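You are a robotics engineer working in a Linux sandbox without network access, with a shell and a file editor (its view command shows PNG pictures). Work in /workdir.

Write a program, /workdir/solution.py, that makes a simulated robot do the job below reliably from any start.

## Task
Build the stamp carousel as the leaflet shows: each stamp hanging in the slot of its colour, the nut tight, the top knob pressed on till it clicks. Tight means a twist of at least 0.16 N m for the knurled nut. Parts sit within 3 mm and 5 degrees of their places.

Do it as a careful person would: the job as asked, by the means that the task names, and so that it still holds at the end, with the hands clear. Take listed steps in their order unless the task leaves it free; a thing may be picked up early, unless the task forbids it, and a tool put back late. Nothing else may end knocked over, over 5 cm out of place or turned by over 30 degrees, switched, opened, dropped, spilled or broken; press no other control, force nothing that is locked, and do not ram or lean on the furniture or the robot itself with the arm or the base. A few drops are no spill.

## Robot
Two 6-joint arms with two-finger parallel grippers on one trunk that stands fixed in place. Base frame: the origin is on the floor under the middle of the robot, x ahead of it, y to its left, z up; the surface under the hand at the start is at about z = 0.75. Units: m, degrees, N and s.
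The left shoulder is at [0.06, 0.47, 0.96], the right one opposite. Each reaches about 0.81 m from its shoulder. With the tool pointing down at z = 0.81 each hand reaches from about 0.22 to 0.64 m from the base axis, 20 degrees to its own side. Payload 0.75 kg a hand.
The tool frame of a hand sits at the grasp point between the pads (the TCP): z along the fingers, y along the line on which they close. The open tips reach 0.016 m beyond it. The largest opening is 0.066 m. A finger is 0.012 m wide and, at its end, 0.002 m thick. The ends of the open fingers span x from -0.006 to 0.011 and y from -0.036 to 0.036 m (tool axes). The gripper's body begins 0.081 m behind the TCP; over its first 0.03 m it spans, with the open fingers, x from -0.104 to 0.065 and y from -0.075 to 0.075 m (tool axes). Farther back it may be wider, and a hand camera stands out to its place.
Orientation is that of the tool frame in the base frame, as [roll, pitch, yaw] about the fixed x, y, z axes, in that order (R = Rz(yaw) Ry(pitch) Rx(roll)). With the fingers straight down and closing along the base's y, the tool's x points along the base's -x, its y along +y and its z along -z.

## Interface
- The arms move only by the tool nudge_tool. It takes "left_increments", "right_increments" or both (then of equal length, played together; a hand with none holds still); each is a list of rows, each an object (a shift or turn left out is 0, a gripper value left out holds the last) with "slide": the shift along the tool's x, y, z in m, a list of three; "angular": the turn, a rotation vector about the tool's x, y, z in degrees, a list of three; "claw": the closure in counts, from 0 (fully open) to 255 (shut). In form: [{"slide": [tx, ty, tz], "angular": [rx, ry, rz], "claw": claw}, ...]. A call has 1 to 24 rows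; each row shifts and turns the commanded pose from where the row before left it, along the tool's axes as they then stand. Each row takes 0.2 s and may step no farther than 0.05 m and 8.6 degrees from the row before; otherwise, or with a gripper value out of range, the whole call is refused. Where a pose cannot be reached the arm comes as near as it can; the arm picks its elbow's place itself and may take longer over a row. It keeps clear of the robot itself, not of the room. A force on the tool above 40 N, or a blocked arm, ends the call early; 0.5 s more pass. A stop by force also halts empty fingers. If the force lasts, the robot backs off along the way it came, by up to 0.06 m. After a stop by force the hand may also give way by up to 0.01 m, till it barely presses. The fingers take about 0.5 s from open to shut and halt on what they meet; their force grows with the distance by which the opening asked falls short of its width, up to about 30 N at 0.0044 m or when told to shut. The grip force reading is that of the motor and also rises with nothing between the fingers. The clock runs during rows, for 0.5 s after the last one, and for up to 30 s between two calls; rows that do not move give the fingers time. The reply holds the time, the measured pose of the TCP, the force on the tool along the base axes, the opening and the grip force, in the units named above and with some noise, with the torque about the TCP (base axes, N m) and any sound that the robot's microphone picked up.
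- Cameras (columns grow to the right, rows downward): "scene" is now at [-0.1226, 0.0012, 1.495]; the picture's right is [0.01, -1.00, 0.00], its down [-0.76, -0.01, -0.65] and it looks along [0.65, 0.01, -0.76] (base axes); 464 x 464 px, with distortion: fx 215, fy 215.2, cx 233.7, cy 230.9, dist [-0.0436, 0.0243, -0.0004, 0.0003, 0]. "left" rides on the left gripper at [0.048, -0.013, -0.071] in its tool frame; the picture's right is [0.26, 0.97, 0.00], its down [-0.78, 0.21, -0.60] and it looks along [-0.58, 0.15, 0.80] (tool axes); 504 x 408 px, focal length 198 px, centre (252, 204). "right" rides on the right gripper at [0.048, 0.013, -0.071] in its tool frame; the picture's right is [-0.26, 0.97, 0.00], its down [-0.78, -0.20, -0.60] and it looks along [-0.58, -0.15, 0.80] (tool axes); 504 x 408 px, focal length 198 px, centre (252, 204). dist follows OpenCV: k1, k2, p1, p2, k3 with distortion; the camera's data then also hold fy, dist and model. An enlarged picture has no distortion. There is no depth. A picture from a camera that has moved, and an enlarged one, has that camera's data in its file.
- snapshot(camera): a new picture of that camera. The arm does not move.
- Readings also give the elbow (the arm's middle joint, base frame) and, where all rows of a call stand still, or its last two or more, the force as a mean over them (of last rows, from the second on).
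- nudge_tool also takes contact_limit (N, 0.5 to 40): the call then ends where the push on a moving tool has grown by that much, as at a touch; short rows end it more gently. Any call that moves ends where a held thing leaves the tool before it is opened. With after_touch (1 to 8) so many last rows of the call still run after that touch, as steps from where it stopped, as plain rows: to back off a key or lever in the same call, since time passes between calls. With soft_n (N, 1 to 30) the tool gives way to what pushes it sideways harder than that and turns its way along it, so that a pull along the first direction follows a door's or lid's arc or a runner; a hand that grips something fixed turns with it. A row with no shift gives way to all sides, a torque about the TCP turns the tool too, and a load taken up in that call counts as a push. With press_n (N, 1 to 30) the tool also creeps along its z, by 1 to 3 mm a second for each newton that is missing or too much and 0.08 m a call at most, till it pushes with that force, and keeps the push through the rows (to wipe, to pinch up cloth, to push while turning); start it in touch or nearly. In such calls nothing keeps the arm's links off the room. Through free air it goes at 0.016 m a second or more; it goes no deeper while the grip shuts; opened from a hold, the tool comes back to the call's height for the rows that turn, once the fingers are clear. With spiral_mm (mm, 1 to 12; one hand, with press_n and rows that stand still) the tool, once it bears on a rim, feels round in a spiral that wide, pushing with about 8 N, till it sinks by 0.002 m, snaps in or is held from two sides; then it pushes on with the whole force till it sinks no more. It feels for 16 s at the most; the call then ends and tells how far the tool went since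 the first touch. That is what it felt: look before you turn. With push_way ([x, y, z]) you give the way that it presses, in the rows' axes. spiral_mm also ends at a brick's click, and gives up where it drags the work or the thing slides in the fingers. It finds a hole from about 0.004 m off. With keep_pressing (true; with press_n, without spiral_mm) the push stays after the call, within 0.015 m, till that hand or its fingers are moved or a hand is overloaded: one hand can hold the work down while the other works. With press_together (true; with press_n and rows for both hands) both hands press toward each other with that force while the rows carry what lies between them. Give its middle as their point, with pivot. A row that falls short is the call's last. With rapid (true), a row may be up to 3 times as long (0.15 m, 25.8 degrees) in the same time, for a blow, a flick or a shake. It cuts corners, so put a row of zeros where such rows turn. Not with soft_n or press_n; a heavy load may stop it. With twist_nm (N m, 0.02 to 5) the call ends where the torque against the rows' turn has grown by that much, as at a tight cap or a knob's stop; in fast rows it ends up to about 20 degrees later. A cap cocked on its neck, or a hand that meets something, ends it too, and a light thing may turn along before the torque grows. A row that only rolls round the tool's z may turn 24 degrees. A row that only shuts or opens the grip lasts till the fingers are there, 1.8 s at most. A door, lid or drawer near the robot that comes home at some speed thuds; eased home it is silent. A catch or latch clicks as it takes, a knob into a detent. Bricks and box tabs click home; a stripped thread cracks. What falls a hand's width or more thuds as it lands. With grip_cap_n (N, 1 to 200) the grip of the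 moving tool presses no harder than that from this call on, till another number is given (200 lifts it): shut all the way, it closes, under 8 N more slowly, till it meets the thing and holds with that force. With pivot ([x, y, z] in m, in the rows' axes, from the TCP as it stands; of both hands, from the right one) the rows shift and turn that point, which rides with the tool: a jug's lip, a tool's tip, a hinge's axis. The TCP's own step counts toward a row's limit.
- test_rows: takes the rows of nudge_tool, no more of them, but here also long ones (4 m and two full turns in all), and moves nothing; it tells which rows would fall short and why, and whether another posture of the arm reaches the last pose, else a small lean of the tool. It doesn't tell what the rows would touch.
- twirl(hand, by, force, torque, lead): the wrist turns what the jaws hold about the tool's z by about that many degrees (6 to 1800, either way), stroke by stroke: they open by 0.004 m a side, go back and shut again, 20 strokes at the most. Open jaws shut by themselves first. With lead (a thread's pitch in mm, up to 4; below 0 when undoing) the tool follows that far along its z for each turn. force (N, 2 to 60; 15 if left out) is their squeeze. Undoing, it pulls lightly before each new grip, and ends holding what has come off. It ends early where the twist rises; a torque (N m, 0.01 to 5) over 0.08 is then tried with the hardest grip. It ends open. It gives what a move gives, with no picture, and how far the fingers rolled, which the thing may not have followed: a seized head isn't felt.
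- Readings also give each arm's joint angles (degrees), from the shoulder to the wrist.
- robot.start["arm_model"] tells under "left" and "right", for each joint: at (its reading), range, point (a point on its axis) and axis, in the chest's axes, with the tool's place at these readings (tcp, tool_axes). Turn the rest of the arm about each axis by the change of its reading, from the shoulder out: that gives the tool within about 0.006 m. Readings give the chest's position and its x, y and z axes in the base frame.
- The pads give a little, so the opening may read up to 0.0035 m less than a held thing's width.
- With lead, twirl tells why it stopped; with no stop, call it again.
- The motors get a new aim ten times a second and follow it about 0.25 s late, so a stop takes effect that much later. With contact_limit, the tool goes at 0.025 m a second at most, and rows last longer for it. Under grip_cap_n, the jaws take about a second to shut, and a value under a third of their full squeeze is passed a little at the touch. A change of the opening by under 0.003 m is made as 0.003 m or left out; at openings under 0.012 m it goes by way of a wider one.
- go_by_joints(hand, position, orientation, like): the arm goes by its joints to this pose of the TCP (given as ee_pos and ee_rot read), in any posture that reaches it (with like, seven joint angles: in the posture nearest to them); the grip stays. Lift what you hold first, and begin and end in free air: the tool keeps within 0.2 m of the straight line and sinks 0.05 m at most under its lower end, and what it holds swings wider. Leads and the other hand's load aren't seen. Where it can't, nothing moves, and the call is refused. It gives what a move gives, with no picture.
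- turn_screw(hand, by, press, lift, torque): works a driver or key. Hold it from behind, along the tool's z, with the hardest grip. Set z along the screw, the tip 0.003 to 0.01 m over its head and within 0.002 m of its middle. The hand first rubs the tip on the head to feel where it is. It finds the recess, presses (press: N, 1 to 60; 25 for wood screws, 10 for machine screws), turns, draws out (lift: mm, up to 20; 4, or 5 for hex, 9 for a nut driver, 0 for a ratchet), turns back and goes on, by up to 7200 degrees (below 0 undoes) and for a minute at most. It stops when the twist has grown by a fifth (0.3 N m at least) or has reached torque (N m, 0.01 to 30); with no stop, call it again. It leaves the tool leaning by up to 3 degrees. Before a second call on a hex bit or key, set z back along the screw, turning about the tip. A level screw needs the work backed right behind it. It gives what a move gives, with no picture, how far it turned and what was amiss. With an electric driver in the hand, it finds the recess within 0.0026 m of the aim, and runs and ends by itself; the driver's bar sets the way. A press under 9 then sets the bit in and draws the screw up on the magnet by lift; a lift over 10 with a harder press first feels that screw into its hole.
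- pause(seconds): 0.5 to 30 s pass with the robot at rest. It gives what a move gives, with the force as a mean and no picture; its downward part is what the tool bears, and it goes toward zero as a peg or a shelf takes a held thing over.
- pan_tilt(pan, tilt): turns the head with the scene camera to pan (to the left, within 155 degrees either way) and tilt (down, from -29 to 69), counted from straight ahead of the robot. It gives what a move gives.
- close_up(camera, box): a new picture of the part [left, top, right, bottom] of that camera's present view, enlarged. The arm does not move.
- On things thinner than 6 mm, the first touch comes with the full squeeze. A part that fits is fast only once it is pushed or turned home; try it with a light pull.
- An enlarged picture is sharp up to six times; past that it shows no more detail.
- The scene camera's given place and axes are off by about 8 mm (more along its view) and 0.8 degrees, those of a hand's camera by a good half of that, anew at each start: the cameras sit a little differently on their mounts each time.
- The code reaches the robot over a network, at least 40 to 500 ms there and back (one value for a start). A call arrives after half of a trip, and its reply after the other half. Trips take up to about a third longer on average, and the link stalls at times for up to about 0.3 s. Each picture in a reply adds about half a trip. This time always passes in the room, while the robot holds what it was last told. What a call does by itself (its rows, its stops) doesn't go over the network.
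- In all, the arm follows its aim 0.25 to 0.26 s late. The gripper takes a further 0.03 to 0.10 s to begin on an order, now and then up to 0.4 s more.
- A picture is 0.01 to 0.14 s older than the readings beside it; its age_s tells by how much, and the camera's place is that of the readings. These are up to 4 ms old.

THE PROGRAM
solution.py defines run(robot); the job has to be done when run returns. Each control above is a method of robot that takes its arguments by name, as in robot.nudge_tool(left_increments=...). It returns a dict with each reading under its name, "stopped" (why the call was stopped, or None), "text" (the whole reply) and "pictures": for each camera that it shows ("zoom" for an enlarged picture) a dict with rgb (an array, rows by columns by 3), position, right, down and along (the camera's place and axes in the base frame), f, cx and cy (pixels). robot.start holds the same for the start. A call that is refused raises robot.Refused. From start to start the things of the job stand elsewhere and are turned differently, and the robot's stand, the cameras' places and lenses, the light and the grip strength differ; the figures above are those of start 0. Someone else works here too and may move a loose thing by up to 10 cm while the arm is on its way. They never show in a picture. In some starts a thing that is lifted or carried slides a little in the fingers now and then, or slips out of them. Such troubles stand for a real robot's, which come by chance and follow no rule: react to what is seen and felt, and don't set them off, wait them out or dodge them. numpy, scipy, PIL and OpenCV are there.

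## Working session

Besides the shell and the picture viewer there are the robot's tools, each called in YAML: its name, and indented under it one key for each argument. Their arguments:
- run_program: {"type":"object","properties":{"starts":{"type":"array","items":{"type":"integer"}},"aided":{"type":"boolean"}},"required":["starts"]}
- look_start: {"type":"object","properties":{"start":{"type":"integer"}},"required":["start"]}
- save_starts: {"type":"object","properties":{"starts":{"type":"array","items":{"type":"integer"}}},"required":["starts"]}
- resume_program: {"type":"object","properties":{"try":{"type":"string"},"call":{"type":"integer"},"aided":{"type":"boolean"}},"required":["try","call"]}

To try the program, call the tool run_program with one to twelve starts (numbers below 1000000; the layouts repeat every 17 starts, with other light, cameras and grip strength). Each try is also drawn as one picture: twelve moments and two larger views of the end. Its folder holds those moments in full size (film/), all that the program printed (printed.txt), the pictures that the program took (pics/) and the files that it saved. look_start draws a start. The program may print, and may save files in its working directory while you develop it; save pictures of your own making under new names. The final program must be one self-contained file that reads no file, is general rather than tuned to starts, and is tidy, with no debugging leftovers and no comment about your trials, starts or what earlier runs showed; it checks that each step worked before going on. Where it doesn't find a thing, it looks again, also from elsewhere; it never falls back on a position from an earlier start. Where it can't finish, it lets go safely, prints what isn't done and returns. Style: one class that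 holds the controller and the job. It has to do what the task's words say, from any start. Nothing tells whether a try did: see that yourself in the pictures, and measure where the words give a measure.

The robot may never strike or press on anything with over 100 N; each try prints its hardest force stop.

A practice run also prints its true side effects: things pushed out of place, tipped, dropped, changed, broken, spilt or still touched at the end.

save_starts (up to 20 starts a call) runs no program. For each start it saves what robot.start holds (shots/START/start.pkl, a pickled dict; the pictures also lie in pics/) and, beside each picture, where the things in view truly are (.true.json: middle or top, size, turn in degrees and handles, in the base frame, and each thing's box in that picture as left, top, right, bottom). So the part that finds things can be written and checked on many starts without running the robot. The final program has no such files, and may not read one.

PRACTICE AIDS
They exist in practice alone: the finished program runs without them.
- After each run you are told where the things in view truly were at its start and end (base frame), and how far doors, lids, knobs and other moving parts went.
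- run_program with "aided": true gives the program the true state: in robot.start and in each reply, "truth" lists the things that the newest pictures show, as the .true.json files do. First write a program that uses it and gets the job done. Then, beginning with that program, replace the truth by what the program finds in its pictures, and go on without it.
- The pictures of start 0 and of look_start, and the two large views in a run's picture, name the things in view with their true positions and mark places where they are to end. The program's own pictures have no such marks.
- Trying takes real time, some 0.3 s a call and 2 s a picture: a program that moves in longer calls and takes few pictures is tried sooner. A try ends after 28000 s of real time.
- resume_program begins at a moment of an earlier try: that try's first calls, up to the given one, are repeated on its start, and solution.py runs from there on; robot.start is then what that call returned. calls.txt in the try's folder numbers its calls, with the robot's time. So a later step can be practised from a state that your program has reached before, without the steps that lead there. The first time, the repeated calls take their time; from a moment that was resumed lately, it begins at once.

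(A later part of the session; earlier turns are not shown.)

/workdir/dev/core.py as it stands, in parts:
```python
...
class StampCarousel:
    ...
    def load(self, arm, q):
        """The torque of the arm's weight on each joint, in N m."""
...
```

run_program:
  starts: [8]
  aided: true

```text
start 8: the program ran to its end; ended at 15 s after 34 calls; force stops 0; side effects: none; picture: runs/036_start8/film.png
truly, at the start (base frame, m): carousel foot middle [0.461, 0.156, 0.839], turned -88.0 degrees; short sleeve middle [0.291, -0.043, 0.768], turned -158.0 degrees; large slotted disc middle [0.395, 0.504, 0.764], turned -77.0 degrees; knob stamp middle [0.523, 0.048, 0.776], turned -180.0 degrees; knob stamp middle [0.347, 0.005, 0.781], turned -53.0 degrees; knob stamp middle [0.409, -0.106, 0.781], turned 129.0 degrees; knob stamp middle [0.403, 0.059, 0.776], turned 180.0 degrees; knob stamp middle [0.347, -0.163, 0.781], turned 58.0 degrees; knob stamp middle [0.463, 0.005, 0.781], turned 95.0 degrees; long sleeve middle [0.478, -0.303, 0.775], turned -113.0 degrees; small slotted disc middle [0.433, 0.341, 0.764], turned -77.0 degrees; knob stamp middle [0.393, -0.053, 0.781], turned -167.0 degrees; knob stamp middle [0.482, -0.262, 0.781], turned -81.0 degrees; knob stamp middle [0.405, 0.005, 0.781], turned -16.0 degrees; knob stamp middle [0.479, -0.168, 0.781], turned -127.0 degrees; knob stamp middle [0.414, -0.17, 0.781], turned 66.0 degrees
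truly, at the end (base frame, m): carousel foot middle [0.461, 0.156, 0.839], turned -88.0 degrees; short sleeve middle [0.291, -0.043, 0.768], turned -158.0 degrees; large slotted disc middle [0.395, 0.504, 0.764], turned -77.0 degrees; knob stamp middle [0.523, 0.048, 0.776], turned -180.0 degrees; knob stamp middle [0.347, 0.005, 0.781], turned -53.0 degrees; knob stamp middle [0.409, -0.106, 0.781], turned 129.0 degrees; knob stamp middle [0.403, 0.059, 0.776], turned 180.0 degrees; knob stamp middle [0.347, -0.163, 0.781], turned 58.0 degrees; knob stamp middle [0.463, 0.005, 0.781], turned 95.0 degrees; long sleeve middle [0.478, -0.303, 0.775], turned -113.0 degrees; small slotted disc middle [0.433, 0.341, 0.764], turned -77.0 degrees; knob stamp middle [0.393, -0.053, 0.781], turned -167.0 degrees; knob stamp middle [0.482, -0.262, 0.781], turned -81.0 degrees; knob stamp middle [0.405, 0.005, 0.781], turned -16.0 degrees; knob stamp middle [0.479, -0.168, 0.781], turned -127.0 degrees; knob stamp middle [0.414, -0.17, 0.781], turned 66.0 degrees
```

```bash
cd /workdir; cut -c1-260 runs/036_start8/log.txt | head -50
```

```text
4 0.0 0.765 0 52 row 17 x 0.228 hull [161.2 -25.9 860.2] wrist [228.   0. 965.] left hand would fall short: row 17, 18, 19, 20, 21, 22, 23, 24 (row 17: the arm would meet the robot's body; short by 0.004 m and 
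4 0.0 0.765 0 -67 row 16 x 0.240 hull [161.5  14.1 880. ] wrist [240.   0. 965.] left hand would fall short: row 16, 17, 18, 19, 20, 21, 22, 23, 24 (row 16: the arm would meet the robot's body; short by 0.003 m 
4 0.0 0.765 35 52 row 14 x 0.264 hull [148.9 -30.  885.8] wrist [149.3   0.  928.8] left hand would fall short: row 14, 15, 16, 17, 18, 19, 20, 21, 22, 23, 24 (row 14: the arm would meet the robot's body; short by 
4 0.0 0.765 -35 -97 row 10 x 0.312 hull [156.7 -64.3 821.7] wrist [212.7 -57.4 928.8] left hand would fall short: row 10, 11, 12, 13, 14, 15, 16, 17, 18, 19, 20, 21, 22, 23, 24 (row 10: the arm would meet the robot's
4 0.0 0.765 55 52 row 8 x 0.336 hull [186.5 -30.  839.2] wrist [172.2   0.  879.7] left hand would fall short: row 8, 9, 10, 11, 12, 13, 14, 15, 16, 17, 18, 19, 20, 21, 22, 23, 24 (row 8: the arm would meet the ro
4 0.0 0.83 0 52 row 21 x 0.180 hull [113.2 -25.9 925.2] wrist [ 180.    0. 1030.] left hand would fall short: row 21, 22, 23, 24 (row 21: the arm would meet the robot's body; short by 0.011 m and 0.0 degrees; no 
4 0.0 0.83 0 -67 row 19 x 0.204 hull [125.5  14.1 945. ] wrist [ 204.    0. 1030.] left hand would fall short: row 19, 20, 21, 22, 23, 24 (row 19: the arm would meet the robot's body; short by 0.015 m and 0.0 degr
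4 0.0 0.83 35 52 row 20 x 0.192 hull [ 76.9 -30.  950.8] wrist [ 77.3   0.  993.8] left hand would fall short: row 20, 21, 22, 23, 24 (row 20: the arm would meet the robot's body; short by 0.006 m and 0.0 degrees;
4 0.0 0.83 -35 -97 row 19 x 0.204 hull [ 48.7 -64.3 886.7] wrist [104.7 -57.4 993.8] left hand would fall short: row 19, 20, 21, 22, 23, 24 (row 19: the arm would meet the robot's body; short by 0.014 m and 0.0 degr
4 0.0 0.83 55 52 row 13 x 0.276 hull [126.5 -30.  904.2] wrist [112.2   0.  944.7] left hand would fall short: row 13, 14, 15, 16, 17, 18, 19, 20, 21, 22, 23, 24 (row 13: the arm would meet the robot's body; short
4 0.2 0.765 0 36 row 17 x 0.228 hull [161.2 174.1 860.2] wrist [228. 200. 965.] left hand would fall short: row 17, 18, 19, 20, 21, 22, 23, 24 (row 17: the arm would meet the robot's body; short by 0.005 m and 
4 0.2 0.765 0 -83 row 16 x 0.240 hull [161.5 214.1 880. ] wrist [240. 200. 965.] left hand would fall short: row 16, 17, 18, 19, 20, 21, 22, 23, 24 (row 16: the arm would meet the robot's body; short by 0.003 m 
4 0.2 0.765 35 36 row 14 x 0.264 hull [148.9 170.  885.8] wrist [149.3 200.  928.8] left hand would fall short: row 14, 15, 16, 17, 18, 19, 20, 21, 22, 23, 24 (row 14: the arm would meet the robot's body; short by 
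4 0.2 0.765 -35 -113 row 10 x 0.312 hull [156.7 135.7 821.7] wrist [212.7 142.6 928.8] left hand would fall short: row 10, 11, 12, 13, 14, 15, 16, 17, 18, 19, 20, 21, 22, 23, 24 (row 10: the arm would meet the robot's
4 0.2 0.765 55 36 row 9 x 0.324 hull [174.5 170.  839.2] wrist [160.2 200.  879.7] left hand would fall short: row 9, 10, 11, 12, 13, 14, 15, 16, 17, 18, 19, 20, 21, 22, 23, 24 (row 9: the arm would meet the robot
4 0.2 0.83 0 36 row 21 x 0.180 hull [113.2 174.1 925.2] wrist [ 180.  200. 1030.] left hand would fall short: row 21, 22, 23, 24 (row 21: the arm would meet the robot's body; short by 0.011 m and 0.0 degrees; no 
4 0.2 0.83 0 -83 row 19 x 0.204 hull [125.5 214.1 945. ] wrist [ 204.  200. 1030.] left hand would fall short: row 19, 20, 21, 22, 23, 24 (row 19: the arm would meet the robot's body; short by 0.015 m and 0.0 degr
4 0.2 0.83 35 36 row 20 x 0.192 hull [ 76.9 170.  950.8] wrist [ 77.3 200.  993.8] left hand would fall short: row 20, 21, 22, 23, 24 (row 20: the arm would meet the robot's body; short by 0.006 m and 0.0 degrees;
4 0.2 0.83 -35 -113 row 19 x 0.204 hull [ 48.7 135.7 886.7] wrist [104.7 142.6 993.8] left hand would fall short: row 19, 20, 21, 22, 23, 24 (row 19: the arm would meet the robot's body; short by 0.014 m and 0.0 degr
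4 0.2 0.83 55 36 row 13 x 0.276 hull [126.5 170.  904.2] wrist [112.2 200.  944.7] left hand would fall short: row 13, 14, 15, 16, 17, 18, 19, 20, 21, 22, 23, 24 (row 13: the arm would meet the robot's body; short
4 0.47 0.765 0 0 row 17 x 0.228 hull [161.2 444.1 860.2] wrist [228. 470. 965.] left hand would fall short: row 17, 18, 19, 20, 21, 22, 23, 24 (row 17: the arm would meet the robot's body; short by 0.004 m and 
4 0.47 0.765 0 120 row 16 x 0.240 hull [161.6 455.9 880. ] wrist [240. 470. 965.] left hand would fall short: row 16, 17, 18, 19, 20, 21, 22, 23, 24 (row 16: the arm would meet the robot's body; short by 0.004 m 
4 0.47 0.765 35 0 row 1 x 0.420 hull [304.9 440.  885.8] wrist [305.3 470.  928.8] left hand would fall short: row 1, 2, 3, 4, 5, 6, 8, 9, 10, 11, 12, 13, 14, 15, 16, 17, 18, 19, 20, 21, 22, 23, 24 (row 1: the arm
4 0.47 0.765 -35 150 row 1 x 0.420 hull [264.7 534.2 821.7] wrist [320.6 527.3 928.8] left hand would fall short: row 1, 2, 3, 4, 5, 6, 7, 8, 9, 10, 11, 12, 13, 14, 15, 16, 17, 18, 19, 20, 21, 22, 23, 24 (row 1: join
4 0.47 0.765 55 0 row 1 x 0.420 hull [270.5 440.  839.2] wrist [256.2 470.  879.7] left hand would fall short: row 1, 2, 3, 4, 5, 6, 7, 8, 9, 10, 11, 12, 13, 14, 15, 16, 17, 18, 19, 20, 21, 22, 23, 24 (row 1: the 
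4 0.47 0.83 0 0 row 19 x 0.204 hull [137.2 444.1 925.2] wrist [ 204.  470. 1030.] left hand would fall short: row 19, 20, 21, 22, 23, 24 (row 19: the arm would meet the robot's body; short by 0.003 m and 0.0 degr
4 0.47 0.83 0 120 row 18 x 0.216 hull [137.6 455.9 945. ] wrist [ 216.  470. 1030.] left hand would fall short: row 18, 19, 20, 21, 22, 23, 24 (row 18: the arm would meet the robot's body; short by 0.012 m and 0.0 
4 0.47 0.83 35 0 row 14 x 0.264 hull [148.9 440.  950.8] wrist [149.3 470.  993.8] left hand would fall short: row 14, 15, 16, 17, 18, 19, 20, 21, 22, 23, 24 (row 14: the arm would meet the robot's body; short by 
4 0.47 0.83 -35 150 row 1 x 0.420 hull [264.7 534.2 886.7] wrist [320.6 527.3 993.8] left hand would fall short: row 1, 2, 3, 4, 5, 6, 7, 8, 9, 10, 11, 12, 13, 14, 15, 16, 17, 18, 19, 20, 21, 22, 23, 24 (row 1: join
4 0.47 0.83 55 0 row 1 x 0.420 hull [270.5 440.  904.2] wrist [256.2 470.  944.7] left hand would fall short: row 1, 2, 3, 4, 5, 6, 7, 8, 9, 10, 11, 12, 13, 14, 15, 16, 17, 18, 19, 20, 21, 22, 23, 24 (row 1: the 
```

```bash
cd /workdir; ls runs | tail -22; for r in runs/03[0-4]*; do if grep -q twist $r/log.txt 2>/dev/null; then echo $r; grep twist $r/log.txt | awk '{printf "%s(%s) ",$3,$5}' | fold -w 200 | tail -4; echo; fi; done; python3 - <<'E'
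import pickle
s=pickle.load(open('/workdir/shots/0/start.pkl','rb'))
print(s['arm_model']['left']['range'])
E
```

```text
031_start33
032_start33
033_start0
033_start1
033_start10
033_start11
033_start2
033_start3
033_start4
033_start5
033_start6
033_start7
033_start8
033_start9
034_start102
034_start110
034_start111
034_start112
034_start114
034_start115
035_start8
036_start8
runs/033_start3
0.10(-35) -0.00(-51) -0.00(-51) -0.04(19) -0.04(19) 0.04(-8) 0.04(-8) 0.03(-35) 0.03(-35) 0.02(-51) 0.02(-51) 0.03(20) 0.03(20) 0.07(-8) 0.07(-8) 0.06(-35) 0.06(-35) 0.04(-51) 0.04(-51) 0.14(20) 0.14(
20) 0.10(12) 0.10(12) 0.07(-15) 0.07(-15) 0.04(-42) 0.04(-42) 0.06(-51) 0.06(-51) -0.01(19) -0.01(19) 0.07(-8) 0.07(-8) 0.10(-35) 0.10(-35) 0.01(-51) 0.01(-51) 0.01(19) 0.01(19) 0.03(-7) 0.03(-7) -0.0
0(-35) -0.00(-35) 0.06(-51) 0.06(-51) 0.03(20) 0.03(20) 0.03(-8) 0.03(-8) 0.07(-35) 0.07(-35) 0.05(-51) 0.05(-51) -0.03(20) -0.03(20) 0.05(-8) 0.05(-8) 0.05(-35) 0.05(-35) 0.02(-51) 0.02(-51) 0.02(19)
 0.02(19) 0.08(-8) 0.08(-8) 0.11(-35) 0.11(-35) 0.17(-50) 0.17(-50) 0.34(21) 0.34(21) 0.37(13) 0.37(13) 
runs/034_start102
 0.12(40) 0.01(57) -0.01(-30) 0.11(5) 0.14(39) 0.06(57) 0.08(-31) 0.03(6) 0.11(40) 0.08(57) 0.08(-30) 0.19(5) 0.16(16) 0.12(28) 0.05(57) 0.01(-30) 0.08(6) 0.13(40) 0.06(57) 0.09(-31) 0.10(5) 0.15(41) 
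0.13(50) 0.02(57) 0.03(-31) 0.05(6) 0.11(41) 0.05(58) 0.08(-30) 0.05(5) 0.10(41) 0.07(57) 0.07(-31) 0.09(5) 0.14(41) 0.10(58) 0.09(-31) 0.07(5) 0.08(41) 0.02(58) 0.05(-31) 0.04(6) 0.15(40) 0.17(50) 0.
03(58) 0.05(-32) 0.08(6) 0.11(41) 0.07(58) 0.06(-31) 0.05(6) 0.12(41) 0.10(58) 0.13(-31) 0.06(6) 0.15(40) 0.15(51) 0.03(58) 0.07(-32) 0.04(6) 0.10(41) 0.08(58) 0.11(-32) 0.17(5) 0.15(17) 0.07(28) 0.10
(59) 0.15(-32) 0.07(6) -0.03(41) 0.05(58) -0.01(-31) 0.09(5) 0.16(41) 0.10(51) -0.00(58) 0.08(-32) 0.11(6) 0.13(41) -0.03(59) 0.16(-32) 0.05(-19) 0.34(17) 0.46(27) 
runs/034_start111
 0.11(-1) 0.08(-30) 0.11(-46) 0.02(27) 0.03(-2) 0.12(-30) 0.08(-46) 0.10(27) 0.10(-1) 0.10(-30) 0.02(-46) 0.01(27) 0.06(-2) 0.11(-30) 0.05(-46) 0.04(27) 0.04(-2) 0.02(-30) 0.05(-46) 0.02(27) 0.03(-2) 
0.05(-30) 0.05(-46) -0.02(27) 0.03(-2) 0.09(-30) 0.06(-46) 0.01(27) 0.11(-2) 0.06(-30) 0.08(-46) 0.00(27) 0.03(-2) 0.06(-30) 0.06(-46) 0.03(27) 0.03(-2) 0.09(-30) 0.03(-46) -0.03(27) -0.00(-2) 0.11(-3
0) 0.04(-46) 0.06(27) 0.04(-2) 0.10(-30) 0.10(-46) 0.04(27) 0.09(-2) 0.10(-30) 0.06(-46) 0.02(27) 0.05(-2) 0.09(-30) 0.07(-46) 0.02(27) 0.02(-2) 0.09(-30) 0.06(-46) 0.02(27) 0.05(-2) 0.08(-30) 0.08(-4
6) -0.03(27) 0.05(-2) 0.07(-30) 0.05(-46) 0.01(27) 0.06(-2) 0.11(-30) 0.06(-46) 0.09(27) 0.16(-1) 0.06(-11) 0.12(-38) 0.03(-46) 0.05(27) 0.25(-1) 0.42(-9) 0.46(-19) 
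runs/034_start114
0) 0.06(-9) 0.08(-38) 0.07(-54) -0.00(20) 0.05(-9) 0.07(-37) 0.11(-54) 0.04(20) 0.05(-10) 0.04(-38) 0.03(-54) 0.01(20) 0.05(-10) 0.01(-38) 0.11(-54) -0.01(20) 0.06(-9) 0.10(-38) 0.06(-54) 0.05(20) -0.
00(-9) -0.01(-38) 0.08(-54) -0.00(20) -0.01(-9) 0.02(-38) 0.08(-54) -0.02(20) 0.02(-9) -0.00(-38) 0.04(-54) 0.04(20) 0.05(-9) 0.01(-38) 0.07(-54) 0.05(20) 0.05(-9) 0.02(-38) 0.07(-54) 0.03(20) 0.03(-1
0) 0.06(-38) 0.05(-54) 0.03(20) -0.01(-9) 0.03(-38) 0.01(-54) -0.00(20) 0.09(-9) 0.06(-38) 0.03(-55) 0.02(20) 0.02(-10) 0.07(-38) 0.11(-55) -0.02(20) 0.09(-9) 0.11(-38) 0.06(-55) -0.06(20) 0.05(-9) 0.
02(-38) 0.04(-55) 0.03(20) 0.06(-9) 0.06(-39) 0.10(-55) -0.02(20) 0.02(-9) 0.02(-39) 0.06(-55) 0.00(20) 0.04(-10) -0.00(-39) -0.01(-55) 0.00(20) 0.28(-8) 0.31(-18) 
[[-175.0, 175.0], [-104.0, 70.0], [0.0, 0.0], [2.0, 178.0], [-175.0, 175.0], [-105.0, 126.0], [-175.0, 175.0]]
```

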